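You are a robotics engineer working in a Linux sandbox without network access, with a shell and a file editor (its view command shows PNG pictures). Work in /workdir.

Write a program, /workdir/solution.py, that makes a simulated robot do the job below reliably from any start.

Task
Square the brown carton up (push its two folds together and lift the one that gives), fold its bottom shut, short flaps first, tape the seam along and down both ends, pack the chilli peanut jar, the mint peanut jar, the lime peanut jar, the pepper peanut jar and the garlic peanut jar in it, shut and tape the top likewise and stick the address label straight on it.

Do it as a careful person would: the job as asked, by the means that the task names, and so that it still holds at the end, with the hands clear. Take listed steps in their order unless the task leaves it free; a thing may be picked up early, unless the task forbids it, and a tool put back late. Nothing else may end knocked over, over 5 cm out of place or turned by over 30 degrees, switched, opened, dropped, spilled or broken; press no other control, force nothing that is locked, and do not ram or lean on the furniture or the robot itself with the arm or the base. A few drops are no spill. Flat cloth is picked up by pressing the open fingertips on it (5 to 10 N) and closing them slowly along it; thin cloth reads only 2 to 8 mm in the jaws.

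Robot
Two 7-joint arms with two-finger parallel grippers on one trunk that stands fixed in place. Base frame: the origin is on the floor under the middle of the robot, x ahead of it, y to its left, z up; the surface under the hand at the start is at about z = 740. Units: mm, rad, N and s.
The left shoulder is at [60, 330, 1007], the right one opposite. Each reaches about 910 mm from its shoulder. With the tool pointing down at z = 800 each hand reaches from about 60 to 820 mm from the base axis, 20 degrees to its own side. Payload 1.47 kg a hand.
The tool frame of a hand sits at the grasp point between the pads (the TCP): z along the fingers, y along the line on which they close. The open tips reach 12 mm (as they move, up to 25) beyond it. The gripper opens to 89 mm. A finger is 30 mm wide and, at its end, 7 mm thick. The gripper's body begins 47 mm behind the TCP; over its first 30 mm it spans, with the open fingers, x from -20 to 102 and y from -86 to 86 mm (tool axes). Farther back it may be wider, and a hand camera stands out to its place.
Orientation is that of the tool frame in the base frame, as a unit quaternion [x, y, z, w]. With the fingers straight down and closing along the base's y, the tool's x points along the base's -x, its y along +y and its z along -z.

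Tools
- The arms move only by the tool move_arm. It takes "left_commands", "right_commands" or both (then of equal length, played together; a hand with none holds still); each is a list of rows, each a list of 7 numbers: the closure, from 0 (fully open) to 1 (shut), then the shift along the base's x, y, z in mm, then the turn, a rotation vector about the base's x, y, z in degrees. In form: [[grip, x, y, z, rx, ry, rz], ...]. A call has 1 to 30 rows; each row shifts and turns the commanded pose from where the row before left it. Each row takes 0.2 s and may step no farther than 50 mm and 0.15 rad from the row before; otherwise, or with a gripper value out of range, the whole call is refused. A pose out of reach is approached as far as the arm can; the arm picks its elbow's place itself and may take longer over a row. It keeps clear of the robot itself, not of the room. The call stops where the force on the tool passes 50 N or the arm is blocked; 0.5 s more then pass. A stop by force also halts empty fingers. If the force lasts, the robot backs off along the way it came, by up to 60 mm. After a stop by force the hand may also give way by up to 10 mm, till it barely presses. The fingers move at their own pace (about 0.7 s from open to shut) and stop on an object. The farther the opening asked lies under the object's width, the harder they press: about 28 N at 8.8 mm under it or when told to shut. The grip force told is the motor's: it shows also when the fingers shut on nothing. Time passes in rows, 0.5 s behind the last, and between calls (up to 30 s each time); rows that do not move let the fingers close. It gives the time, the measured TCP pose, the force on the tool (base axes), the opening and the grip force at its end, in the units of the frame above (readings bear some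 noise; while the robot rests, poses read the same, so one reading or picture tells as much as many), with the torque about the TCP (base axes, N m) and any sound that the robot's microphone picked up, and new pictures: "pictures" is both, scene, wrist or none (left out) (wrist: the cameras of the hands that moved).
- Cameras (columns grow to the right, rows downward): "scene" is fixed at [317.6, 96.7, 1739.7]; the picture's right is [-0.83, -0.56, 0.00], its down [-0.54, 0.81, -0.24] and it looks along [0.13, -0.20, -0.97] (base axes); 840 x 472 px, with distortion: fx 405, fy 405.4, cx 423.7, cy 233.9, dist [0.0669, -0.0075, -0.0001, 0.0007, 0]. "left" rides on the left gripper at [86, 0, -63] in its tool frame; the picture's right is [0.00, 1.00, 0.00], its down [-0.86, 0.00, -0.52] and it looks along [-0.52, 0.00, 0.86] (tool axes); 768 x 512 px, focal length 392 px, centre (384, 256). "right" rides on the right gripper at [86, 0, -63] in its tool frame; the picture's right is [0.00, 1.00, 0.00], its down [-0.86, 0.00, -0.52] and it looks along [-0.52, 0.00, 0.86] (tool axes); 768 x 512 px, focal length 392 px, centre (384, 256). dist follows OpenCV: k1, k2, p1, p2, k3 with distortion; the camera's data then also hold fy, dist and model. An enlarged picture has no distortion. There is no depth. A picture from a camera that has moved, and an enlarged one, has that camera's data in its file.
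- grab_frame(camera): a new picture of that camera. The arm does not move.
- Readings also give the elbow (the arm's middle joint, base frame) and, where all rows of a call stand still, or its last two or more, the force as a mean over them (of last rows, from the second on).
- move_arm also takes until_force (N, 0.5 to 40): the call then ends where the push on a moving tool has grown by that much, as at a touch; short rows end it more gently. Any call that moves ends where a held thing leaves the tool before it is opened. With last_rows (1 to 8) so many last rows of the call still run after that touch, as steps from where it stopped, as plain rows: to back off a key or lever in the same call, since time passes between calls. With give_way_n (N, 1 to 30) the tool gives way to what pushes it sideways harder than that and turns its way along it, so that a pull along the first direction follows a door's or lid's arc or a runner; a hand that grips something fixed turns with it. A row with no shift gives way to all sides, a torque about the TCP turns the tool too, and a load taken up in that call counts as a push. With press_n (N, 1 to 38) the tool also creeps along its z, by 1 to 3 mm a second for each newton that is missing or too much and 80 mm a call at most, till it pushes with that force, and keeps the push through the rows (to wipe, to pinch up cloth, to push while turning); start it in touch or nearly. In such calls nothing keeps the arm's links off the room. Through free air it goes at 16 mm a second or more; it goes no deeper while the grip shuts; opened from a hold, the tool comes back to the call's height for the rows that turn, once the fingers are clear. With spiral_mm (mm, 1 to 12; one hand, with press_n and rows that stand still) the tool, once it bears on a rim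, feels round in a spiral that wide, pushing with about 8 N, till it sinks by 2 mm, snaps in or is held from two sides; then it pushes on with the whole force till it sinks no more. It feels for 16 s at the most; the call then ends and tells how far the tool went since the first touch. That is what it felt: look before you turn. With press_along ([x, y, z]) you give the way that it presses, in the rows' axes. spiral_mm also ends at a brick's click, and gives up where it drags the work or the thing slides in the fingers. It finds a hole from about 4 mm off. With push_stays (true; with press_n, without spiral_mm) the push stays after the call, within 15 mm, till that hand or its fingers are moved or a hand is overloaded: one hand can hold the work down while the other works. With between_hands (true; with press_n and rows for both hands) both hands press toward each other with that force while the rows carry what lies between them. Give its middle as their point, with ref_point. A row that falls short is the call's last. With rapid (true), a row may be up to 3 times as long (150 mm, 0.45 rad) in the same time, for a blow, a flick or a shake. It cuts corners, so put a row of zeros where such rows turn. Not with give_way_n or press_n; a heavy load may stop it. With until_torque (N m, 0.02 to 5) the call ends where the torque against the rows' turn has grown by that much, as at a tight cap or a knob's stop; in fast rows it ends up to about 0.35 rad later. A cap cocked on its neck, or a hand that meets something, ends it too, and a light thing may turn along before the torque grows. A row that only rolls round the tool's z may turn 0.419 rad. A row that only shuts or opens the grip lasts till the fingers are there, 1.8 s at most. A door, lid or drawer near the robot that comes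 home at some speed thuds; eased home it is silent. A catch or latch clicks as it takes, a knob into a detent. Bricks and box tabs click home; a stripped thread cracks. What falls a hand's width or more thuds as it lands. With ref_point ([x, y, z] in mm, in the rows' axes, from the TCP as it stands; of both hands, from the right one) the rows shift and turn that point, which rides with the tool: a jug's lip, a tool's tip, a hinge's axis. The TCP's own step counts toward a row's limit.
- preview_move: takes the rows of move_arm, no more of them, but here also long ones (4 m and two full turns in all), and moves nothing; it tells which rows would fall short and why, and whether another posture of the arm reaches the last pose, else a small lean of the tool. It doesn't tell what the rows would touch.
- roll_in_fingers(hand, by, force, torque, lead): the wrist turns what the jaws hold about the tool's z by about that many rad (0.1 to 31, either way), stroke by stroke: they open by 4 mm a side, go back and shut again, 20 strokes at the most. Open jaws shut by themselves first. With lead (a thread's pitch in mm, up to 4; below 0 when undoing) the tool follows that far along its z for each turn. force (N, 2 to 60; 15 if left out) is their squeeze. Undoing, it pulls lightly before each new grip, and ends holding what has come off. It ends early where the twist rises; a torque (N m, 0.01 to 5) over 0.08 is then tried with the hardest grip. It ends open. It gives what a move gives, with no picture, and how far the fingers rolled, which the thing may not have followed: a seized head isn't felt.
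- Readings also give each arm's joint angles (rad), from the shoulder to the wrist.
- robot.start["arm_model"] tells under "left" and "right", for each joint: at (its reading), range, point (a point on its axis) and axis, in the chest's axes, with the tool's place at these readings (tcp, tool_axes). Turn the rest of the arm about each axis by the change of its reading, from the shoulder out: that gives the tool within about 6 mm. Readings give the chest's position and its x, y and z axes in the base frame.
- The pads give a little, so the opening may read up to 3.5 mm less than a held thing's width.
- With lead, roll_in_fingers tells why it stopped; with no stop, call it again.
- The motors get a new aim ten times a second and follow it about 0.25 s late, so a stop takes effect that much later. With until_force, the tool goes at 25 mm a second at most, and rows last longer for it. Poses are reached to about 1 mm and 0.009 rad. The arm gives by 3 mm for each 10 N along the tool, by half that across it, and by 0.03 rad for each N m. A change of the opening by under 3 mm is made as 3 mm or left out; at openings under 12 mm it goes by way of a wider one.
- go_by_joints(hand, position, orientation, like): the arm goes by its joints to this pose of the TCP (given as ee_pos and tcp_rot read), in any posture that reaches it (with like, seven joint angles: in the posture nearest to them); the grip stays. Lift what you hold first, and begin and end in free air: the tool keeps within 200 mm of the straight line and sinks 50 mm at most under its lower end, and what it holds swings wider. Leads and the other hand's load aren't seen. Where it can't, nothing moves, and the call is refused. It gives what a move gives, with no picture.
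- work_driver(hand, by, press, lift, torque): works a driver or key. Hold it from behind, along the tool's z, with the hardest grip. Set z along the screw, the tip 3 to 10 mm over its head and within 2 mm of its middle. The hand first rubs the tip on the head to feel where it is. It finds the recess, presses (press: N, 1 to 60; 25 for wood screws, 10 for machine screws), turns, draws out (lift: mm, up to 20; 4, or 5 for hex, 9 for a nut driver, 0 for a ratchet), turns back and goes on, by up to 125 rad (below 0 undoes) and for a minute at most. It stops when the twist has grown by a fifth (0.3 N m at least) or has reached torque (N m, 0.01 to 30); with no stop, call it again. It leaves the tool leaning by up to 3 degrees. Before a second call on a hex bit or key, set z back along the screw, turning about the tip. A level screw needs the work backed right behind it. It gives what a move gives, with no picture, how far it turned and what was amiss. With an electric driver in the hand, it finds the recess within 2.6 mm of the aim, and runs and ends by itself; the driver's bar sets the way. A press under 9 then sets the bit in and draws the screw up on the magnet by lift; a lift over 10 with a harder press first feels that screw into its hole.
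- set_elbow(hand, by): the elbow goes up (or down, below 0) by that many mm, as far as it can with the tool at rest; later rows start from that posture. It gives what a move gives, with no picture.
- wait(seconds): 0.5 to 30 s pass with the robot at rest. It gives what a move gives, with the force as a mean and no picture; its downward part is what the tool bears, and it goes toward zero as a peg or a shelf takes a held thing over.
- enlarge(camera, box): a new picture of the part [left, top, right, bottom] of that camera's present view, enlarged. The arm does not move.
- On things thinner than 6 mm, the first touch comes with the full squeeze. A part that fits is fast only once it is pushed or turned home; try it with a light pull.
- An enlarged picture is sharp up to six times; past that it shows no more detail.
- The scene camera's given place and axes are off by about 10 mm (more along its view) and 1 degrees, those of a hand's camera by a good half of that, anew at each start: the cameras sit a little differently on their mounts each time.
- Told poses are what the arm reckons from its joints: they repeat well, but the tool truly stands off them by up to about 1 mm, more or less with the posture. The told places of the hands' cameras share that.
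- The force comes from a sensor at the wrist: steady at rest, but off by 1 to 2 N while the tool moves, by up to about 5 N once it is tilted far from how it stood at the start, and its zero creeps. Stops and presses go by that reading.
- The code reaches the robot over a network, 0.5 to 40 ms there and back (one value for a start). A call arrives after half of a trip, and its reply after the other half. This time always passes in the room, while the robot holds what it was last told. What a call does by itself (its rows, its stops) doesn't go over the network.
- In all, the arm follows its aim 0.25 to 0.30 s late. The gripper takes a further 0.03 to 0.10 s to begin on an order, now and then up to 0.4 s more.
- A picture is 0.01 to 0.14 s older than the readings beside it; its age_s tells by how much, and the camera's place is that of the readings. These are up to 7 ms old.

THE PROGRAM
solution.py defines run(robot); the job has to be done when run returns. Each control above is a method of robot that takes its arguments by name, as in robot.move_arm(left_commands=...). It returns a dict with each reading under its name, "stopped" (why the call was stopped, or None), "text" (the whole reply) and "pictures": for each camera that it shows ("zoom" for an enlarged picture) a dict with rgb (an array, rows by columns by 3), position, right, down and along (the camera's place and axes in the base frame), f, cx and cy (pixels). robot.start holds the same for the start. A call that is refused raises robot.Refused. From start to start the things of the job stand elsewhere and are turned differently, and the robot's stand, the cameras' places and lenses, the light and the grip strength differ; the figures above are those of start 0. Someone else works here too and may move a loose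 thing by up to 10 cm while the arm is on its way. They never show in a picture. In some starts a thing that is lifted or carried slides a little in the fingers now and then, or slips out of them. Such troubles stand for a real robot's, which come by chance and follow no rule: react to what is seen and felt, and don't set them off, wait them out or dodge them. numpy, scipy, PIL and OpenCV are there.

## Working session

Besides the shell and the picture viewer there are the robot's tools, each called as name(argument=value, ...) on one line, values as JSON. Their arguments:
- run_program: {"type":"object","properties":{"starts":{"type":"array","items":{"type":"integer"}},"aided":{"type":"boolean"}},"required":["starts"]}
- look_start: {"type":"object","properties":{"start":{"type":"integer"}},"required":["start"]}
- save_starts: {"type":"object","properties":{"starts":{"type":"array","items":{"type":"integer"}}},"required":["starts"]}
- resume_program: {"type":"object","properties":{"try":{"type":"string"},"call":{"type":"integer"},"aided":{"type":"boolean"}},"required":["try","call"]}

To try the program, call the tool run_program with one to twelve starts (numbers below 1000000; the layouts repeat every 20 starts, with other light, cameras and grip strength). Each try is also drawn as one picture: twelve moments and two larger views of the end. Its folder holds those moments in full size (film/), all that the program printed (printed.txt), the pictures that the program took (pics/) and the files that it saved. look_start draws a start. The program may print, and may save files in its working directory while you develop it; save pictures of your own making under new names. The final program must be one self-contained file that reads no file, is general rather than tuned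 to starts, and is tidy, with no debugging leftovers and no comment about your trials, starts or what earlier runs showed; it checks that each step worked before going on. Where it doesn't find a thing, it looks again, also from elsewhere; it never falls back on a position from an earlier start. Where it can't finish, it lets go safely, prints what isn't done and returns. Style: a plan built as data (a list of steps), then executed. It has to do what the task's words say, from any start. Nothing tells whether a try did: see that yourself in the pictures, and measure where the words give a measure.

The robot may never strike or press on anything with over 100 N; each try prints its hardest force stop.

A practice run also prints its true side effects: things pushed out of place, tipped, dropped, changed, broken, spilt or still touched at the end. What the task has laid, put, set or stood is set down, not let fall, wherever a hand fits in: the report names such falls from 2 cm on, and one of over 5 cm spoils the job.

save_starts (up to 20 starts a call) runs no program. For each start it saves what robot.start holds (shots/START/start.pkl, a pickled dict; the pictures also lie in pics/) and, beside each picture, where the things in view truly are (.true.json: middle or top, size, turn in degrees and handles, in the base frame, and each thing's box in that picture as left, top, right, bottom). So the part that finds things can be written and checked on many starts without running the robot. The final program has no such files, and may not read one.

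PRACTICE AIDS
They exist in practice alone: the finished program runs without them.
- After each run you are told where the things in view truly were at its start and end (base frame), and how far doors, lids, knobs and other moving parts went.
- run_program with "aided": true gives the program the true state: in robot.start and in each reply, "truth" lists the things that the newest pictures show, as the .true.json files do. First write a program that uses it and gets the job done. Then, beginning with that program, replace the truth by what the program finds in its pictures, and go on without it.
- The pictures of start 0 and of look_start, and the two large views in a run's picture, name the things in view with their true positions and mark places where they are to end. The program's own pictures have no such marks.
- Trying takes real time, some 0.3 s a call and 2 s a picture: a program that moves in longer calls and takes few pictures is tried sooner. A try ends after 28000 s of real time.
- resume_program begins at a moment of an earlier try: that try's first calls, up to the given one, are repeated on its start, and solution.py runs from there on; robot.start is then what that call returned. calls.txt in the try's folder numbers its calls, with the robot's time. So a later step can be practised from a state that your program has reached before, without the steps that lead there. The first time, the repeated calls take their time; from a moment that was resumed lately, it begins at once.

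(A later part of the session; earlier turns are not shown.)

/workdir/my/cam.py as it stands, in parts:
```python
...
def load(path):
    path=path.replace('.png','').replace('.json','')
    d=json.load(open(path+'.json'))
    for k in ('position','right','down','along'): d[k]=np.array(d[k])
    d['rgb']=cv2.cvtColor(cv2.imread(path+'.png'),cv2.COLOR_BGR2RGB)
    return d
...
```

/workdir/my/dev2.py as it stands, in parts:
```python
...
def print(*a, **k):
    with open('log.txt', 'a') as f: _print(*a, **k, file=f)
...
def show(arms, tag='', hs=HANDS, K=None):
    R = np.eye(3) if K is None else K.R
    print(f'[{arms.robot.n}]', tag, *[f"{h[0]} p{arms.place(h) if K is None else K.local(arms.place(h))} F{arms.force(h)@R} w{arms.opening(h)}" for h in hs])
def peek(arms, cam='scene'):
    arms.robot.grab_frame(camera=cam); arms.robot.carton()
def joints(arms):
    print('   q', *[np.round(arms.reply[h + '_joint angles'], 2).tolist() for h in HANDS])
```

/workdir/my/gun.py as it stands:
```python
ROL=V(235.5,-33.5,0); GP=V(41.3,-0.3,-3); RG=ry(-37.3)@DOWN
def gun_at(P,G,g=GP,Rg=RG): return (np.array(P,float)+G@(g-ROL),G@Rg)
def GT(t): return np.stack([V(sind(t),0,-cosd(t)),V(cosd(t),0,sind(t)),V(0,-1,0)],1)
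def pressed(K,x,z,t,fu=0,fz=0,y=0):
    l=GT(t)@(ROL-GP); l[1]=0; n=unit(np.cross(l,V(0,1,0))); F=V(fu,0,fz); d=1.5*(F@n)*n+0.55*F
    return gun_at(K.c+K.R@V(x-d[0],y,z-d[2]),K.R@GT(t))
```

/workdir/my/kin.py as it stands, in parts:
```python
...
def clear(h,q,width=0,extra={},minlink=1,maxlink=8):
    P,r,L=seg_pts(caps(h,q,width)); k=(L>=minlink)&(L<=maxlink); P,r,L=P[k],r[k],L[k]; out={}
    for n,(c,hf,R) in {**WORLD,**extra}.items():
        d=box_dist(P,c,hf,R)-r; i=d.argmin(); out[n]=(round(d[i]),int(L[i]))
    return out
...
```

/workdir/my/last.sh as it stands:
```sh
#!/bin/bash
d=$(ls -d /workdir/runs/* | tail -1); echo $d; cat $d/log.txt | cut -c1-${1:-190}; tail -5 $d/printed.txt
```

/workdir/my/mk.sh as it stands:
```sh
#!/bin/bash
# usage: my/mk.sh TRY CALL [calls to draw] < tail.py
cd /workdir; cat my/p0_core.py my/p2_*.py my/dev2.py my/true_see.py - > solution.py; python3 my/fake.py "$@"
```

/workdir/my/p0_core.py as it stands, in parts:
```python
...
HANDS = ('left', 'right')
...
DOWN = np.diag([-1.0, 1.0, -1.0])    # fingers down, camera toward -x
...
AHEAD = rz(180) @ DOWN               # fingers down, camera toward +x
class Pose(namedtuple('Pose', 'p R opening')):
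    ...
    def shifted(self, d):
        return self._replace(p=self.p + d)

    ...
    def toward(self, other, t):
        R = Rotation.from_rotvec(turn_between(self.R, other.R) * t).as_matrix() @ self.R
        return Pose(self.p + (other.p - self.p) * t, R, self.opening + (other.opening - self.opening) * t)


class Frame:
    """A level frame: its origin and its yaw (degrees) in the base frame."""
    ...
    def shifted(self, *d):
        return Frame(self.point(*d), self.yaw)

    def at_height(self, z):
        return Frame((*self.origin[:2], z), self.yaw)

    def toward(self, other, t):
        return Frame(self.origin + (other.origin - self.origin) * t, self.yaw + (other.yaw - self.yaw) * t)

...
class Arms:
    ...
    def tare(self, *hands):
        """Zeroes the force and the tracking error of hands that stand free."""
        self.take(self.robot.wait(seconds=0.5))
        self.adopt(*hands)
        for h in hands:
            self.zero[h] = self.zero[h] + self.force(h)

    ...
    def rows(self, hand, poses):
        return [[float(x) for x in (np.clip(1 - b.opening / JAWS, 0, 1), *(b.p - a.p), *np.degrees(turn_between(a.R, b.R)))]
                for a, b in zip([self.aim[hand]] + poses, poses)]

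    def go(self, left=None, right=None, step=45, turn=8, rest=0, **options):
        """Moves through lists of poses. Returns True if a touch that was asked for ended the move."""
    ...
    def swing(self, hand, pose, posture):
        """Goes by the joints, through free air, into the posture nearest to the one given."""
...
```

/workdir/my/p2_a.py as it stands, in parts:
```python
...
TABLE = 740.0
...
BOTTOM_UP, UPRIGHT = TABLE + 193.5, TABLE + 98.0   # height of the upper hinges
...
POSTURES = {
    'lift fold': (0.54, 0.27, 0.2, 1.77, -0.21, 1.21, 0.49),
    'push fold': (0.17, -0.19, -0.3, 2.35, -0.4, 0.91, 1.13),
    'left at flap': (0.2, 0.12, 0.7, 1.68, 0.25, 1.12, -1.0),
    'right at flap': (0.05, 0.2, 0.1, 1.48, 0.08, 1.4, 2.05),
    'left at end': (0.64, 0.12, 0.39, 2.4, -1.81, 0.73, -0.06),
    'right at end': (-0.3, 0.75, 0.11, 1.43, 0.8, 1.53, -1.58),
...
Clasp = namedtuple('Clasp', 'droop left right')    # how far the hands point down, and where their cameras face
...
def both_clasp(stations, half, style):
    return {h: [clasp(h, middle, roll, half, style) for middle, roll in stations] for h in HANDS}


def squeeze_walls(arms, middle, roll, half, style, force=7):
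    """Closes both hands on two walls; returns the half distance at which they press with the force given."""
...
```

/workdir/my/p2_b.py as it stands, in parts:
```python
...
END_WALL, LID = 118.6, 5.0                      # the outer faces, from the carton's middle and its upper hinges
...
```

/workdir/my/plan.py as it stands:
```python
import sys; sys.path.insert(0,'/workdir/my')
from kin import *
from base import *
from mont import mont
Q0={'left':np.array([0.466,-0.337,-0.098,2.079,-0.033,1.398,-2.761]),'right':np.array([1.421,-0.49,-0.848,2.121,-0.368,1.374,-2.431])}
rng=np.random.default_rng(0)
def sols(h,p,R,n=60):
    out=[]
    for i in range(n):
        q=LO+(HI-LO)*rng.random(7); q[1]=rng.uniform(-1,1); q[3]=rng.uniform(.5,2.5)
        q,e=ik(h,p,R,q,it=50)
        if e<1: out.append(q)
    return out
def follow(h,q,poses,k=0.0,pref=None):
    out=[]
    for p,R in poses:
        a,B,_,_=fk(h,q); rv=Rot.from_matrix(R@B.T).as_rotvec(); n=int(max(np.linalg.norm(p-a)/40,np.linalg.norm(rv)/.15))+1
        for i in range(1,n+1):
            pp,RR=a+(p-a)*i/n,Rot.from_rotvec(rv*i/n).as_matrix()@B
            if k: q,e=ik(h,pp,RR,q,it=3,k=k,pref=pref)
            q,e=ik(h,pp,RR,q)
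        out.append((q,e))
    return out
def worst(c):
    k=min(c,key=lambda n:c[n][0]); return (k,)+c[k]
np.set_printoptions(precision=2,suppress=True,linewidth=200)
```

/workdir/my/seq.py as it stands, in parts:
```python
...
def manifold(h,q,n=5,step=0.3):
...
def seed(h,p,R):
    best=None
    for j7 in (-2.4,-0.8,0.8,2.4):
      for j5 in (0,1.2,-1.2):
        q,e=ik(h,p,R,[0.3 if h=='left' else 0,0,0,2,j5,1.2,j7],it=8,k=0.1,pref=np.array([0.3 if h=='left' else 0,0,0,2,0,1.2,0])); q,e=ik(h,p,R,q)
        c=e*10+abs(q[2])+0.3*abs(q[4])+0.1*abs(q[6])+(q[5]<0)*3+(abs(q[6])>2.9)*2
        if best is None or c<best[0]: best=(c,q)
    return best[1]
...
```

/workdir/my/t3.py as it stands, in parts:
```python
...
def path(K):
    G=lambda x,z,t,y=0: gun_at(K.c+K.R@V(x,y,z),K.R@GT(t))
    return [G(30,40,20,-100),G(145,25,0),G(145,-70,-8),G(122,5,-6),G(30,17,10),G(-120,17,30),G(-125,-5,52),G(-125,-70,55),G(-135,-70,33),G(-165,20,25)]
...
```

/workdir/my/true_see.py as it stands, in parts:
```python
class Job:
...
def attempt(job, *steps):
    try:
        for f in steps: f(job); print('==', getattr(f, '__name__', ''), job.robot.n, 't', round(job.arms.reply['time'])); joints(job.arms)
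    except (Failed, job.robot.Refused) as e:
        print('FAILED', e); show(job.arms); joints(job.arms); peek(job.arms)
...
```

```bash
cd /workdir; cat > my/trk.py <<'EOF'
"""joint track of a hand over calls of the last dry run, from several start postures: trk.py FROM TO hand"""
import sys,pickle; sys.path.insert(0,'/workdir/my')
from seq import *
np.set_printoptions(precision=2,suppress=True,linewidth=200)
rec=pickle.load(open('/tmp/dry/rows.pkl','rb')); a,b=int(sys.argv[1]),int(sys.argv[2]); h=sys.argv[3]
P=[(n,d) for n,d in rec if a<=n<=b]
for q in sorted(manifold(h,seed(h,*P[0][1][h][:2]),n=6),key=lambda q:q[2]):
    q0=q; Q=[];E=0;w=(999,)
    for n,d in P:
        q,e=ik(h,d[h][0],d[h][1],q); Q.append(q); E=max(E,e)
    Q=np.array(Q); W={}
    for q,(n,d) in list(zip(Q,P))[::2]:
        for k,v in clear(h,q,d[h][2],maxlink=7).items():
            if v[0]<W.get(k,(999,))[0]: W[k]=(v[0],v[1],n)
    m=np.minimum(Q-LO,HI-Q)
    print(q0,'->',Q[-1],f'E{E:.0f} jump {np.abs(np.diff(Q,axis=0)).max():.2f} lim {m.min():.2f} j{m.min(0).argmin()+1} min|j6| {np.abs(Q[:,5]).min():.2f} j4 {Q[:,3].min():.2f}',sorted(W.items(),key=lambda t:t[1])[:2])
EOF
python3 my/trk.py 2 9 left; echo;  python3 my/trk.py 13 22 left
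```

```text
[ 2.   -0.42 -0.83  2.46 -1.57  1.01 -0.51] -> [ 0.03  1.02  0.5   1.54 -2.21 -0.9   0.34] E0 jump 0.77 lim 0.68 j6 min|j6| 0.01 j4 1.54 [('wall', (25, 3, 2)), ('jars', (26, 7, 8))]
[ 1.79 -0.35 -0.66  2.46 -1.52  0.91 -0.52] -> [ 0.03  1.02  0.49  1.54 -2.21 -0.9   0.34] E0 jump 0.76 lim 0.68 j6 min|j6| 0.04 j4 1.54 [('jars', (26, 7, 8)), ('wall', (31, 3, 2))]
[ 1.58 -0.3  -0.48  2.46 -1.48  0.83 -0.52] -> [ 0.04  1.01  0.48  1.54 -2.2  -0.9   0.33] E0 jump 0.76 lim 0.68 j6 min|j6| 0.05 j4 1.54 [('jars', (26, 7, 8)), ('wall', (37, 3, 2))]
[ 1.36 -0.28 -0.29  2.46 -1.45  0.77 -0.53] -> [ 0.11  0.98  0.38  1.55 -2.09 -0.96  0.27] E0 jump 0.74 lim 0.63 j6 min|j6| 0.04 j4 1.55 [('jars', (26, 7, 8)), ('wall', (43, 3, 2))]
[ 1.15 -0.27 -0.09  2.47 -1.41  0.72 -0.54] -> [ 0.14  0.97  0.32  1.56 -2.05 -0.98  0.25] E0 jump 0.60 lim 0.61 j6 min|j6| 0.03 j4 1.56 [('jars', (26, 7, 8)), ('wall', (48, 3, 2))]
[ 0.93 -0.27  0.11  2.47 -1.38  0.67 -0.55] -> [ 0.13  0.98  0.35  1.56 -2.07 -0.97  0.26] E0 jump 0.36 lim 0.62 j6 min|j6| 0.02 j4 1.56 [('jars', (26, 7, 8)), ('wall', (54, 3, 2))]
[ 0.71 -0.28  0.3   2.47 -1.34  0.61 -0.56] -> [ 0.12  0.98  0.36  1.56 -2.08 -0.96  0.27] E0 jump 0.29 lim 0.62 j6 min|j6| 0.01 j4 1.56 [('jars', (26, 7, 8)), ('wall', (61, 3, 2))]
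[ 0.5  -0.31  0.49  2.48 -1.29  0.55 -0.58] -> [ 0.18  0.96  0.27  1.56 -2.   -1.01  0.23] E0 jump 0.14 lim 0.58 j6 min|j6| 0.00 j4 1.56 [('jars', (26, 7, 8)), ('wall', (70, 3, 2))]
[ 0.29 -0.36  0.67  2.49 -1.22  0.48 -0.62] -> [ 0.14  0.97  0.32  1.56 -2.05 -0.98  0.25] E0 jump 0.18 lim 0.61 j6 min|j6| 0.02 j4 1.56 [('jars', (26, 7, 8)), ('wall', (80, 3, 2))]
[ 0.11 -0.43  0.83  2.5  -1.12  0.39 -0.68] -> [-0.71  1.59  1.36  2.12 -0.81  0.52 -1.57] E0 jump 0.21 lim 0.47 j2 min|j6| 0.01 j4 2.12 [('wall', (-62, 3, 6)), ('jars', (0, 4, 8))]
[-0.04 -0.52  0.95  2.52 -0.97  0.3  -0.78] -> [-2.31 -1.06  2.52  1.59 -1.4  -1.53  0.14] E0 jump 0.19 lim 0.11 j6 min|j6| 0.01 j4 1.59 [('jars', (26, 7, 8)), ('mast', (45, 3, 5))]
[-0.13 -0.6   1.03  2.55 -0.78  0.23 -0.92] -> [-2.47 -0.98  2.74  1.6  -1.55 -1.38  0.12] E0 jump 0.68 lim 0.25 j6 min|j6| 0.00 j4 1.60 [('jars', (26, 7, 8)), ('mast', (38, 3, 5))]
[-0.18 -0.68  1.09  2.57 -0.56  0.18 -1.08] -> [-2.63 -0.94  2.96  1.59 -1.69 -1.25  0.13] E0 jump 0.97 lim 0.10 j3 min|j6| 0.02 j4 1.59 [('jars', (26, 7, 8)), ('wall', (32, 1, 7))]

[ 1.84  0.22 -0.9   2.39 -2.6   0.46  0.39] -> [-0.6   0.28  1.33  1.91 -2.86 -0.5   0.77] E0 jump 0.53 lim 0.02 j5 min|j6| 0.02 j4 1.60 [('jars', (16, 7, 20)), ('wall', (26, 3, 22))]
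[ 1.64  0.17 -0.71  2.4  -2.57  0.49  0.32] -> [-0.6   0.28  1.33  1.91 -2.85 -0.5   0.77] E0 jump 0.52 lim 0.03 j5 min|j6| 0.03 j4 1.60 [('jars', (16, 7, 20)), ('wall', (26, 3, 22))]
[ 1.43  0.15 -0.5   2.41 -2.55  0.51  0.27] -> [-0.61  0.29  1.35  1.91 -2.88 -0.5   0.8 ] E0 jump 0.50 lim 0.00 j5 min|j6| 0.03 j4 1.59 [('jars', (16, 7, 20)), ('wall', (26, 3, 22))]
[ 1.22  0.13 -0.29  2.41 -2.54  0.53  0.23] -> [-0.6   0.27  1.32  1.91 -2.84 -0.5   0.75] E0 jump 0.44 lim 0.03 j5 min|j6| 0.02 j4 1.60 [('jars', (16, 7, 20)), ('wall', (27, 3, 21))]
[ 1.01  0.13 -0.08  2.42 -2.53  0.54  0.2 ] -> [-0.58  0.25  1.28  1.92 -2.78 -0.51  0.7 ] E0 jump 0.37 lim 0.11 j5 min|j6| 0.01 j4 1.60 [('jars', (16, 7, 20)), ('wall', (27, 3, 22))]
[ 0.8   0.13  0.13  2.42 -2.52  0.56  0.17] -> [-0.6   0.27  1.32  1.91 -2.84 -0.5   0.75] E0 jump 0.23 lim 0.05 j5 min|j6| 0.00 j4 1.60 [('jars', (16, 7, 20)), ('wall', (27, 3, 21))]
[ 0.59  0.13  0.34  2.43 -2.51  0.57  0.14] -> [-0.53  0.21  1.18  1.93 -2.64 -0.53  0.57] E0 jump 0.16 lim 0.24 j5 min|j6| 0.01 j4 1.61 [('jars', (16, 7, 20)), ('wall', (30, 3, 21))]
[ 0.38  0.15  0.55  2.43 -2.5   0.59  0.11] -> [-0.37  0.15  0.96  1.96 -2.46 -0.56  0.41] E0 jump 0.16 lim 0.45 j5 min|j6| 0.03 j4 1.64 [('jars', (16, 7, 20)), ('wall', (36, 3, 21))]
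[ 0.17  0.17  0.76  2.44 -2.5   0.61  0.07] -> [-0.12  0.11  0.67  1.97 -2.35 -0.59  0.31] E0 jump 0.16 lim 0.54 j5 min|j6| 0.01 j4 1.66 [('jars', (16, 7, 20)), ('table', (36, 7, 13))]
[-0.04  0.21  0.96  2.45 -2.48  0.64  0.01] -> [ 0.15  0.09  0.37  1.98 -2.29 -0.61  0.26] E0 jump 0.16 lim 0.54 j5 min|j6| 0.02 j4 1.69 [('jars', (16, 7, 20)), ('table', (36, 7, 13))]
[-0.23  0.29  1.15  2.46 -2.47  0.7  -0.07] -> [ 0.41  0.08  0.1   1.99 -2.24 -0.62  0.22] E0 jump 0.50 lim 0.53 j5 min|j6| 0.01 j4 1.71 [('jars', (16, 7, 20)), ('table', (36, 7, 13))]
[-0.37  0.41  1.3   2.48 -2.46  0.78 -0.19] -> [-1.05  0.79  1.83  2.41 -1.01  0.38 -1.36] E0 jump 0.27 lim 0.52 j5 min|j6| 0.01 j4 2.19 [('wall', (-69, 3, 22)), ('jars', (10, 4, 18))]
[-0.47  0.59  1.4   2.5  -2.47  0.89 -0.33] -> [-1.01  0.91  1.83  2.39 -1.15  0.48 -1.27] E0 jump 0.15 lim 0.49 j5 min|j6| 0.28 j4 2.17 [('wall', (-76, 3, 22)), ('jars', (11, 4, 18))]
```

```bash
cd /workdir; cat > my/p2_c.py <<'EOF'
# ---------------------------------------------------------------- turning over, packing


def quarter_turn(arms, middle, there, roll, style, name):
    """Clasps the carton by its end walls, lifts it, rolls it by a quarter turn and sets it down."""
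    for h, (pose,) in both_clasp([(middle.shifted(0, 0, 110), roll + 10)], END_WALL + 40, style).items():
        arms.swing(h, pose, POSTURES[h + name])
    arms.go(**both_clasp([(middle, roll)], END_WALL + 16, style), step=20)
    arms.tare(*HANDS)
    half = squeeze_walls(arms, middle, roll, END_WALL - 3, style)
    joints(arms)
    start, end = middle.at_height(TABLE + 178), there.at_height(TABLE + 178)
    arms.go(**both_clasp([(start, roll), (start.toward(end, 0.5), roll + 45), (end, roll + 90)], half, style), step=15, turn=4.5)
    joints(arms); show(arms, 'up', K=there); peek(arms)
    arms.go(**both_clasp([(there.shifted(0, 0, 20), roll + 90)], half, style), step=15)
    arms.go(**both_clasp([(there, roll + 90)], half, style), step=5, rest=1)
    show(arms, 'down', K=there); peek(arms); joints(arms)
    arms.go(**both_clasp([(there, roll + 90)], END_WALL + 6, style), step=5)
    arms.go(**both_clasp([(there.shifted(0, 0, 40), roll + 80)], END_WALL + 22, style), step=20)
    arms.go(**both_clasp([(there.at_height(TABLE + 230), roll + 70)], END_WALL + 40, style))
    joints(arms)


def turn_over(job):
    """Turns the carton onto its taped bottom, in two quarter turns about its long axis."""
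    arms, carton, style = job.arms, job.carton, Clasp(45, DOWN, AHEAD)
    middle = Frame((*carton.origin[:2], TABLE + 130), carton.yaw + 90)
    lying = Frame((470, -218, TABLE + 97), 20)
    quarter_turn(arms, middle, lying, -40, style, ' at end')
    quarter_turn(arms, lying, lying.at_height(TABLE + 68), -55, style, ' at lying end')
    job.carton = Frame((*lying.origin[:2], UPRIGHT), lying.yaw - 90)
EOF
python3 - <<'EOF'
s=open('/workdir/my/p2_a.py').read()
s=s.replace("'left at end': (0.64, 0.12, 0.39, 2.4, -1.81, 0.73, -0.06),","'left at end': (0.7, -0.28, 0.3, 2.4, -1.4, 0.6, -0.5),\n    'left at lying end': (0.4, 0.0, 0.5, 2.4, -2.3, 0.5, 0.0),\n    'right at lying end': (-0.3, 0.3, 0.0, 2.1, 0.6, 1.2, -1.3),")
open('/workdir/my/p2_a.py','w').write(s)
EOF
my/mk.sh 045_start15 130 3 6 15 <<EOF
def run(robot):
    job=Job(robot); job.carton=Frame((520,-154,BOTTOM_UP),-44)
    attempt(job, turn_over, true_standing)
EOF
cat /tmp/dry/log.txt | grep -E "swing| q "
```

```text
dry ok 26 calls 43 s {'left': array([-0.3,  0.4,  0.9,  1.9, -2.5, -0.6,  0.5]), 'right': array([-0.4,  0.6,  0. ,  1.3,  0.5,  1.9, -0.6])}
   swing left [0.69, -0.27, 0.23, 2.5, -1.32, 0.44, -0.5] (0.7, -0.28, 0.3, 2.4, -1.4, 0.6, -0.5)
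   swing right [-0.28, 0.79, 0.09, 1.01, 0.71, 1.83, -1.21] (-0.3, 0.75, 0.11, 1.43, 0.8, 1.53, -1.58)
   q [0.69, 0.16, 0.33, 2.35, -1.81, 0.73, -0.08] [-0.29, 0.71, 0.12, 1.5, 0.81, 1.5, -1.59]
   q [0.13, 0.81, 0.36, 1.56, -2.1, -1.04, 0.43] [-0.17, 1.0, -0.12, 0.86, 0.48, 2.33, -0.14]
   q [0.12, 0.98, 0.36, 1.55, -2.08, -0.96, 0.27] [-0.16, 1.08, -0.13, 0.94, 0.45, 2.19, -0.21]
   q [0.06, 0.42, 0.37, 1.82, -2.16, -0.91, 0.32] [-0.26, 0.79, -0.12, 0.99, 0.48, 2.21, -0.4]
   swing left [0.37, -0.13, 0.46, 2.42, -2.4, 0.24, 0.05] (0.4, 0.0, 0.5, 2.4, -2.3, 0.5, 0.0)
   swing right [-0.53, 0.21, -0.04, 2.05, 0.99, 1.45, -1.69] (-0.3, 0.3, 0.0, 2.1, 0.6, 1.2, -1.3)
   q [0.47, 0.31, 0.52, 2.4, -2.49, 0.82, 0.01] [-0.52, 0.38, 0.01, 2.24, 1.2, 1.3, -2.14]
   q [-0.12, 0.77, 0.76, 1.63, -2.49, -0.73, 0.57] [-0.25, 0.75, -0.0, 1.22, 0.41, 2.05, -0.32]
   q [-0.14, 1.02, 0.76, 1.66, -2.53, -0.57, 0.37] [-0.24, 0.89, -0.01, 1.3, 0.39, 1.84, -0.41]
   q [-0.34, 0.38, 0.92, 1.89, -2.5, -0.63, 0.48] [-0.37, 0.57, 0.01, 1.31, 0.46, 1.94, -0.58]
   q [-0.34, 0.38, 0.92, 1.89, -2.5, -0.63, 0.48] [-0.37, 0.57, 0.01, 1.31, 0.46, 1.94, -0.58]
   q [-0.34, 0.38, 0.92, 1.89, -2.5, -0.63, 0.48] [-0.37, 0.57, 0.01, 1.31, 0.46, 1.94, -0.58]
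```

resume_program(try="045_start15", call=130, aided=true)

```text
start 15: the program ran to its end; ended at 311 s after 32 calls; force stops 0; side effects: none; picture: runs/048_start15/film.png
truly, at the start (base frame, mm): brown carton middle [475.0, -125.0, 742.0], turned -90.0 degrees; chilli peanut jar middle [373.0, 166.0, 788.0], turned -99.0 degrees; brown carton inside top [430.0, -125.0, 838.0], turned -90.0 degrees; mint peanut jar middle [419.0, 74.0, 788.0], turned -90.0 degrees; lime peanut jar middle [465.0, 166.0, 788.0], turned -81.0 degrees; pepper peanut jar middle [511.0, 74.0, 788.0], turned -99.0 degrees; garlic peanut jar middle [557.0, 166.0, 788.0], turned -90.0 degrees; address label middle [669.0, 85.0, 815.0], turned -90.0 degrees; brown carton left bottom flap middle [380.0, -105.0, 749.0], turned to 0.0 degrees (shut 90.0, open 0.0); brown carton front bottom flap middle [376.0, -125.0, 742.0], turned to 0.0 degrees (shut 90.0, open 0.0); brown carton left wall middle [475.0, -105.0, 749.0], turned to 2.0 degrees (shut 90.0, open 0.0); jar board middle [465.0, 120.0, 745.0], turned -90.0 degrees; brown carton back bottom flap middle [376.0, -315.0, 752.0], turned to 0.0 degrees (shut 90.0, open 0.0); brown carton back wall middle [475.0, -315.0, 752.0], turned to 178.0 degrees (shut 90.0, open 0.0); brown carton left top flap middle [570.0, -105.0, 749.0], turned to 0.0 degrees (shut 90.0, open 0.0); brown carton front top flap middle [574.0, -125.0, 742.0], turned to 0.0 degrees (shut 90.0, open 0.0)
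truly, at the end (base frame, mm): brown carton middle [381.0, -253.0, 792.0], turned 110.0 degrees; chilli peanut jar middle [373.0, 166.0, 788.0], turned -99.0 degrees; brown carton inside top [472.0, -220.0, 748.0], turned 110.0 degrees; mint peanut jar middle [419.0, 74.0, 788.0], turned -90.0 degrees; pepper peanut jar middle [511.0, 74.0, 788.0], turned -99.0 degrees; address label middle [669.0, 85.0, 815.0], turned -90.0 degrees; brown carton right top flap middle [432.0, -108.0, 887.0], turned to 0.3 degrees (shut 90.0, open 0.0); brown carton left top flap middle [511.0, -327.0, 887.0], turned to 0.2 degrees (shut 90.0, open 0.0); brown carton right wall middle [432.0, -107.0, 792.0], turned to 88.0 degrees (shut 90.0, open 0.0); brown carton left wall middle [511.0, -327.0, 792.0], turned to 88.0 degrees (shut 90.0, open 0.0); brown carton back top flap middle [560.0, -182.0, 891.0], turned to 1.4 degrees (shut 90.0, open 0.0); brown carton front top flap middle [382.0, -253.0, 891.0], turned to 0.8 degrees (shut 90.0, open 0.0); red tape gun middle [512.0, -533.0, 769.0], turned 0.0 degrees; brown carton right bottom flap middle [450.0, -152.0, 746.0], turned to 89.9 degrees (shut 90.0, open 0.0); brown carton left bottom flap middle [493.0, -283.0, 746.0], turned to 89.9 degrees (shut 90.0, open 0.0); brown carton back wall middle [561.0, -182.0, 792.0], turned to 92.0 degrees (shut 90.0, open 0.0)
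truly, parts that move: brown carton left bottom flap turns from 90 (shut) to 0 (open) degrees: 0 at the start, 0 to 90 on the way, 89.9 at the end; brown carton front bottom flap turns from 90 (shut) to 0 (open) degrees: 0 at the start, 0 to 90.2 on the way, 90.1 at the end; brown carton left wall turns from 90 (shut) to 0 (open) degrees: 2 at the start, 2 to 88 on the way, 88 at the end; brown carton back bottom flap turns from 90 (shut) to 0 (open) degrees: 0 at the start, 0 to 90.2 on the way, 90.1 at the end; brown carton back wall turns from 90 (shut) to 0 (open) degrees: 178 at the start, 92 to 178 on the way, 92 at the end; brown carton left top flap turns from 90 (shut) to 0 (open) degrees: 0 at the start, 0 to 0.2 on the way, 0.2 at the end; brown carton front top flap turns from 90 (shut) to 0 (open) degrees: 0 at the start, 0 to 0.8 on the way, 0.8 at the end; brown carton right bottom flap turns from 90 (shut) to 0 (open) degrees: 90 at the start, 89.9 to 90 on the way, 89.9 at the end
```

```bash
cd /workdir; my/last.sh 200
```

```text
/workdir/runs/048_start15
   swing left [0.69, -0.28, 0.24, 2.5, -1.31, 0.44, -0.51] (0.7, -0.28, 0.3, 2.4, -1.4, 0.6, -0.5)
   swing right [-0.37, 0.8, 0.27, 1.03, 0.61, 1.78, -1.17] (-0.3, 0.75, 0.11, 1.43, 0.8, 1.53, -1.58)
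   swing right [-0.37, 0.8, 0.27, 1.03, 0.61, 1.78, -1.17] (-0.3, 0.75, 0.11, 1.43, 0.8, 1.53, -1.58)
[6] half 115.6 l p[ -8.3 138.8   8.5] F[-0.   3.1  0. ] w0.0 r p[  -8.  -139.8    9.8] F[ 0.1 -3.  -0.7] w0.0
[7] half 113.6 l p[ -8.4 138.5   8.5] F[0.3 6.7 1.2] w0.0 r p[  -8.8 -140.2    9.8] F[ 0.1 -5.8 -1. ] w0.0
   q [0.68, 0.16, 0.35, 2.36, -1.8, 0.73, -0.08] [-0.43, 0.72, 0.3, 1.51, 0.71, 1.44, -1.54]
   q [0.29, 0.78, 0.12, 1.57, -1.95, -1.14, 0.36] [-0.25, 0.99, 0.04, 0.87, 0.39, 2.3, -0.07]
[8] up l p[ 11.2 139.4  88.4] F[-0.5  9.   0.5] w0.0 r p[  10.4 -139.5   89.2] F[ 0.1 -6.8 -1.5] w0.0
   [9] carton [490, -215, 820] yaw 110 tilt 1 in [530, -200, 917]  Bb=90 Fb=90 Lb=90 Rb=90 Lt=0 Rt=0 Bw=92 Rw=88
[11] down l p[ 12.8 139.1   9.2] F[0.7 8.9 5.1] w0.0 r p[  11.4 -139.4   11.2] F[ 2.3 -7.3  4. ] w0.0
   [12] carton [490, -215, 742] yaw 110 tilt 0  Bb=90 Fb=90 Lb=90 Rb=90 Bt=2 Lt=0 Rt=0 Bw=92 Rw=88
   q [0.27, 0.94, 0.13, 1.57, -1.9, -1.08, 0.18] [-0.24, 1.08, 0.03, 0.94, 0.35, 2.16, -0.14]
   q [0.29, 0.4, 0.08, 1.84, -2.04, -0.99, 0.24] [-0.36, 0.78, 0.07, 0.99, 0.39, 2.18, -0.33]
   swing left [0.45, -0.13, 0.38, 2.42, -2.39, 0.25, 0.03] (0.4, 0.0, 0.5, 2.4, -2.3, 0.5, 0.0)
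   swing right [-0.66, 0.22, 0.1, 2.05, 0.97, 1.44, -1.68] (-0.3, 0.3, 0.0, 2.1, 0.6, 1.2, -1.3)
[20] half 115.6 l p[ -9.1 139.1   7.1] F[0.5 3.4 1. ] w0.0 r p[ -10.5 -139.9    7.6] F[-0.2 -3.2 -0.6] w0.0
[21] half 113.7 l p[ -9.4 138.2   7.1] F[-0.1  7.5  2.6] w0.0 r p[ -10.9 -140.4    7.7] F[-0.  -6.4 -1.2] w0.0
   q [0.5, 0.3, 0.49, 2.4, -2.49, 0.81, 0.02] [-0.65, 0.38, 0.13, 2.24, 1.18, 1.26, -2.13]
   q [-0.09, 0.74, 0.7, 1.64, -2.43, -0.75, 0.52] [-0.32, 0.74, 0.1, 1.23, 0.36, 2.02, -0.29]
[22] up l p[  8.7 139.2 120.1] F[ 0.5  9.7 -0.6] w0.0 r p[   7.2 -139.7  121.9] F[ 0.2 -7.5 -1. ] w0.0
   [23] carton [382, -254, 900] yaw 110 tilt 91 in [472, -222, 855]  Bb=90 Lb=90 Rb=90 Lt=0 Rt=0 Bw=92 Lw=88 Rw=88
[25] down l p[  8.2 138.7  12.6] F[-0.6  8.8  4.3] w0.0 r p[   7.  -140.2   13.1] F[-0.9 -7.2  3.6] w0.0
   [26] carton [382, -254, 792] yaw 110 tilt 90 in [473, -221, 748]  Bb=90 Lb=90 Rb=90 Lt=0 Rt=0 Bw=92 Lw=88 Rw=88
   q [-0.12, 1.0, 0.72, 1.67, -2.45, -0.59, 0.31] [-0.31, 0.88, 0.09, 1.31, 0.34, 1.82, -0.38]
   q [-0.31, 0.37, 0.89, 1.89, -2.48, -0.64, 0.46] [-0.45, 0.56, 0.13, 1.32, 0.42, 1.92, -0.56]
== turn_over 29 t 311
   q [-0.31, 0.37, 0.89, 1.89, -2.48, -0.64, 0.46] [-0.45, 0.56, 0.13, 1.32, 0.42, 1.92, -0.56]
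   [30] carton [381, -253, 792] yaw 110 tilt 90 in [472, -220, 748]  Lb=90 Bt=1 Ft=1 Lt=0 Rt=0 Lw=88 Rw=88
   [31] carton [381, -253, 792] yaw 110 tilt 90 in [472, -220, 748]  Lb=90 Bt=1 Ft=1 Lt=0 Rt=0 Lw=88 Rw=88
   [32] carton [381, -253, 792] yaw 110 tilt 90 in [472, -220, 748]  Lb=90 Rb=90 Bt=1 Ft=1 Lt=0 Rt=0 Bw=92 Lw=88 Rw=88
   true [ 471.  -217.5  792. ] -70.0 expected [ 470. -218.  838.] -70
== true_standing 32 t 311
   q [-0.31, 0.37, 0.89, 1.89, -2.48, -0.64, 0.46] [-0.45, 0.56, 0.13, 1.32, 0.42, 1.92, -0.56]
```

View /workdir/runs/048_start15/film.png

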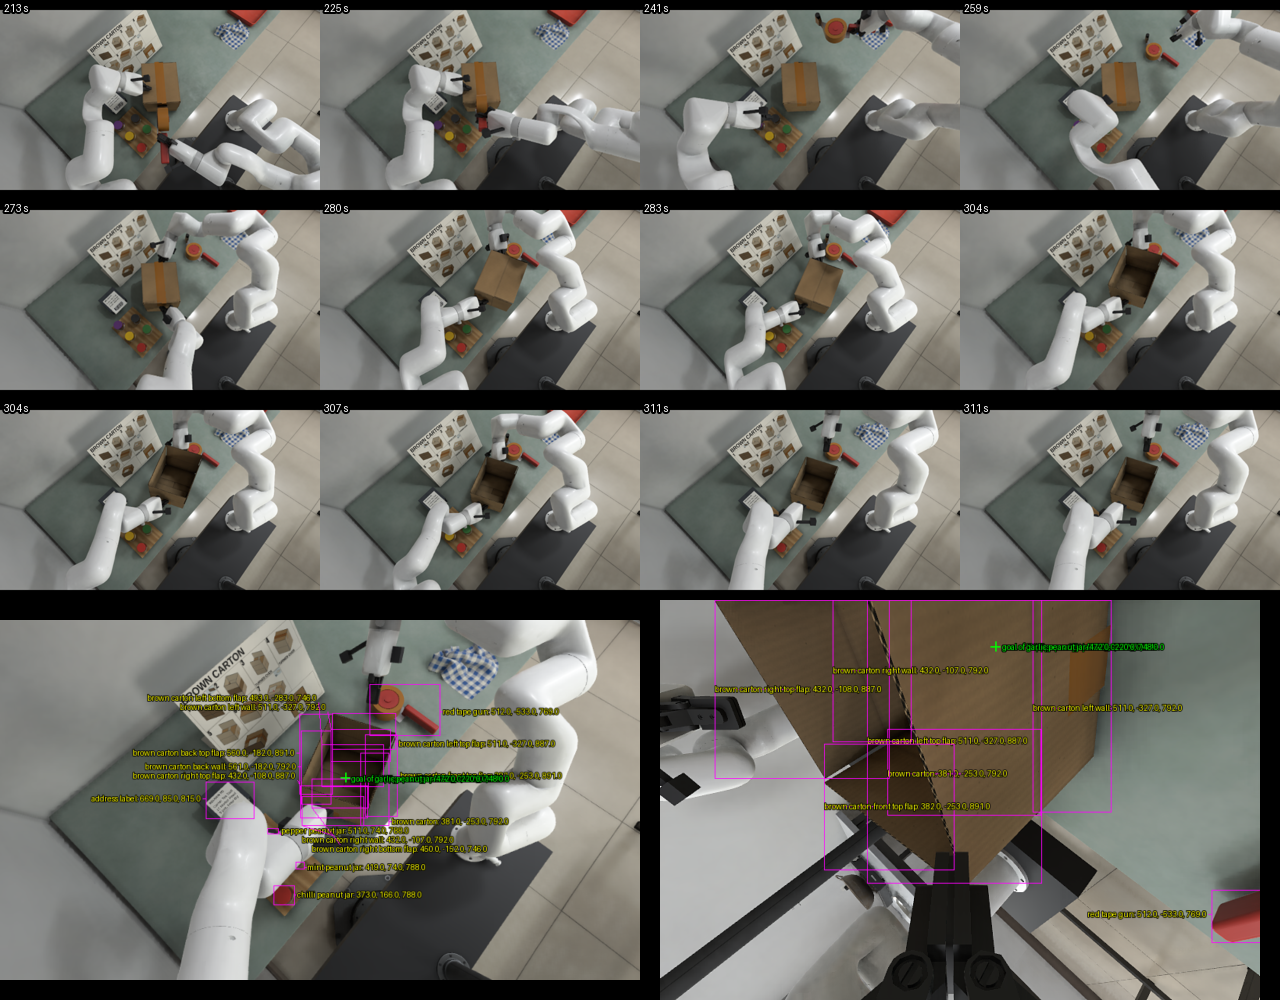

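```bash
cd /workdir; cat my/t11.py; python3 -c "
import json
d=json.load(open('shots/15/pics/000_left.true.json'))
for t in d['things']:
    if 'board' in t['name'] or 'wall' in t['name'] or t['name']=='brown carton' or 'flap' in t['name']: print(t)
"
```

```text
from base import *
from scipy.optimize import differential_evolution, minimize
import itertools,sys
w=61; e=reach(w)
def box(x,y,z,n=3): return np.array(list(itertools.product(*[np.linspace(a,b,n) for a,b in (x,y,z)])))
F=np.vstack([box((-15,15),(s*w/2,s*(w/2+7)),(e-11,e)) for s in (1,-1)]+[box((-15,15),(s*w/2,s*(w/2+13)),(e-45,e-11)) for s in (1,-1)])
Hd=np.vstack([box((-15,15),(-w/2-42,w/2+42),(-70,-22),2),box((-25,25),(-52,52),(-130,-47),2),box((75,110),(-20,20),(-100,-58),2),box((-55,-28),(-20,20),(-120,-82),2)]+[[V(42*cosd(a),42*sind(a),z) for a in range(0,360,30)] for z in (-130,-150)])
ZT=810;TOP=822
def slot(u,v,yaw,be):
    R=rz(yaw)@ry(be)@DOWN; return Hd@R.T+V(u,v,ZT),F@R.T+V(u,v,ZT)
def score(x,detail=False):
    S=x.reshape(-1,4); out=[]
    for i,(u,v,yaw,be) in enumerate(S):
        P,Q=slot(u,v,yaw,be)
        d=np.maximum(np.minimum(115-abs(P[:,0]),95-abs(P[:,1])),P[:,2]-936).min()
        c=[d,111-26-abs(u),91-26-abs(v),P[:,2].min()-TOP+3]
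        for a,b,_,_ in S[:i]:
            c+=[(np.hypot(a-u,b-v)-52)*1.3,np.maximum(np.hypot(Q[:,0]-a,Q[:,1]-b)-26,Q[:,2]-TOP).min()*1.3]
        out.append(min(c))
    return out if detail else -(min(out)+0.05*np.mean(out))
if __name__=='__main__':
    rng=np.random.default_rng(int(sys.argv[1])); res=[]
    for k in range(60):
        x=np.c_[rng.uniform(-75,75,5),rng.uniform(-50,50,5),rng.uniform(-180,180,5),rng.uniform(-10,10,5)].ravel(); f=score(x); s=20
        for it in range(3500):
            y=x.copy(); i=rng.integers(5); y[4*i:4*i+4]+=rng.normal(size=4)*s*V(1,1,2,0.5)*rng.random()**2; y[3::4]=np.clip(y[3::4],-16,20)
            g=score(y)
            if g<f+0.6*(1-it/3000)*rng.random(): x,f=y,g
        res.append((f,x))
    for f,x in sorted(res,key=lambda r:r[0])[:4]: print(np.round(score(x,True),1),[tuple(int(round(a)) for a in (r[0],r[1],(r[2]+180)%360-180,r[3])) for r in x.reshape(-1,4)])
{'name': 'brown carton', 'centre': [475.0, -125.0, 742.0], 'size': [230.0, 101.0, 4.0], 'yaw': -90.0, 'tilt': 0, 'foot_top_z': [740.0, 743.0], 'box': [67, 172, 250, 248]}
{'name': 'brown carton left bottom flap', 'centre': [380.0, -105.0, 749.0], 'handles': [[340.0, -136.0, 750.0]], 'moves': 'turns', 'axis': [0.0, -1.0, 0.03], 'pivot': [428.0, -105.0, 749.0], 'now': 0.0, 'shut_open': [90.0, 0.0], 'box': [35, 90, 231, 179]}
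{'name': 'brown carton front bottom flap', 'centre': [376.0, -125.0, 742.0], 'handles': [[336.0, -88.0, 742.0]], 'moves': 'turns', 'axis': [0.0, 1.0, 0.0], 'pivot': [424.0, -125.0, 742.0], 'now': 0.0, 'shut_open': [90.0, 0.0], 'box': [3, 85, 232, 173]}
{'name': 'brown carton left wall', 'centre': [475.0, -105.0, 749.0], 'moves': 'turns', 'axis': [-1.0, 0.0, 0.0], 'pivot': [475.0, -200.0, 751.0], 'now': 2.0, 'shut_open': [90.0, 0.0], 'box': [71, 176, 249, 249]}
{'name': 'jar board', 'centre': [465.0, 120.0, 745.0], 'size': [180.0, 260.0, 10.0], 'yaw': -90.0, 'tilt': 0, 'foot_top_z': [740.0, 750.0], 'box': [254, 92, 424, 294]}
{'name': 'brown carton back bottom flap', 'centre': [376.0, -315.0, 752.0], 'handles': [[336.0, -352.0, 752.0]], 'moves': 'turns', 'axis': [0.0, -1.0, 0.0], 'pivot': [424.0, -315.0, 752.0], 'now': 0.0, 'shut_open': [90.0, 0.0], 'box': [0, 86, 67, 176]}
{'name': 'brown carton back wall', 'centre': [475.0, -315.0, 752.0], 'moves': 'turns', 'axis': [-1.0, 0.0, 0.0], 'pivot': [475.0, -430.0, 750.0], 'now': 178.0, 'shut_open': [90.0, 0.0], 'box': [0, 174, 103, 251]}
{'name': 'brown carton left top flap', 'centre': [570.0, -105.0, 749.0], 'handles': [[610.0, -105.0, 749.0]], 'moves': 'turns', 'axis': [0.0, 1.0, -0.03], 'pivot': [522.0, -105.0, 749.0], 'now': 0.0, 'shut_open': [90.0, 0.0], 'box': [102, 246, 258, 307]}
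{'name': 'brown carton front top flap', 'centre': [574.0, -125.0, 742.0], 'handles': [[614.0, -125.0, 742.0]], 'moves': 'turns', 'axis': [0.0, -1.0, 0.0], 'pivot': [526.0, -125.0, 742.0], 'now': 0.0, 'shut_open': [90.0, 0.0], 'box': [101, 248, 259, 305]}
```

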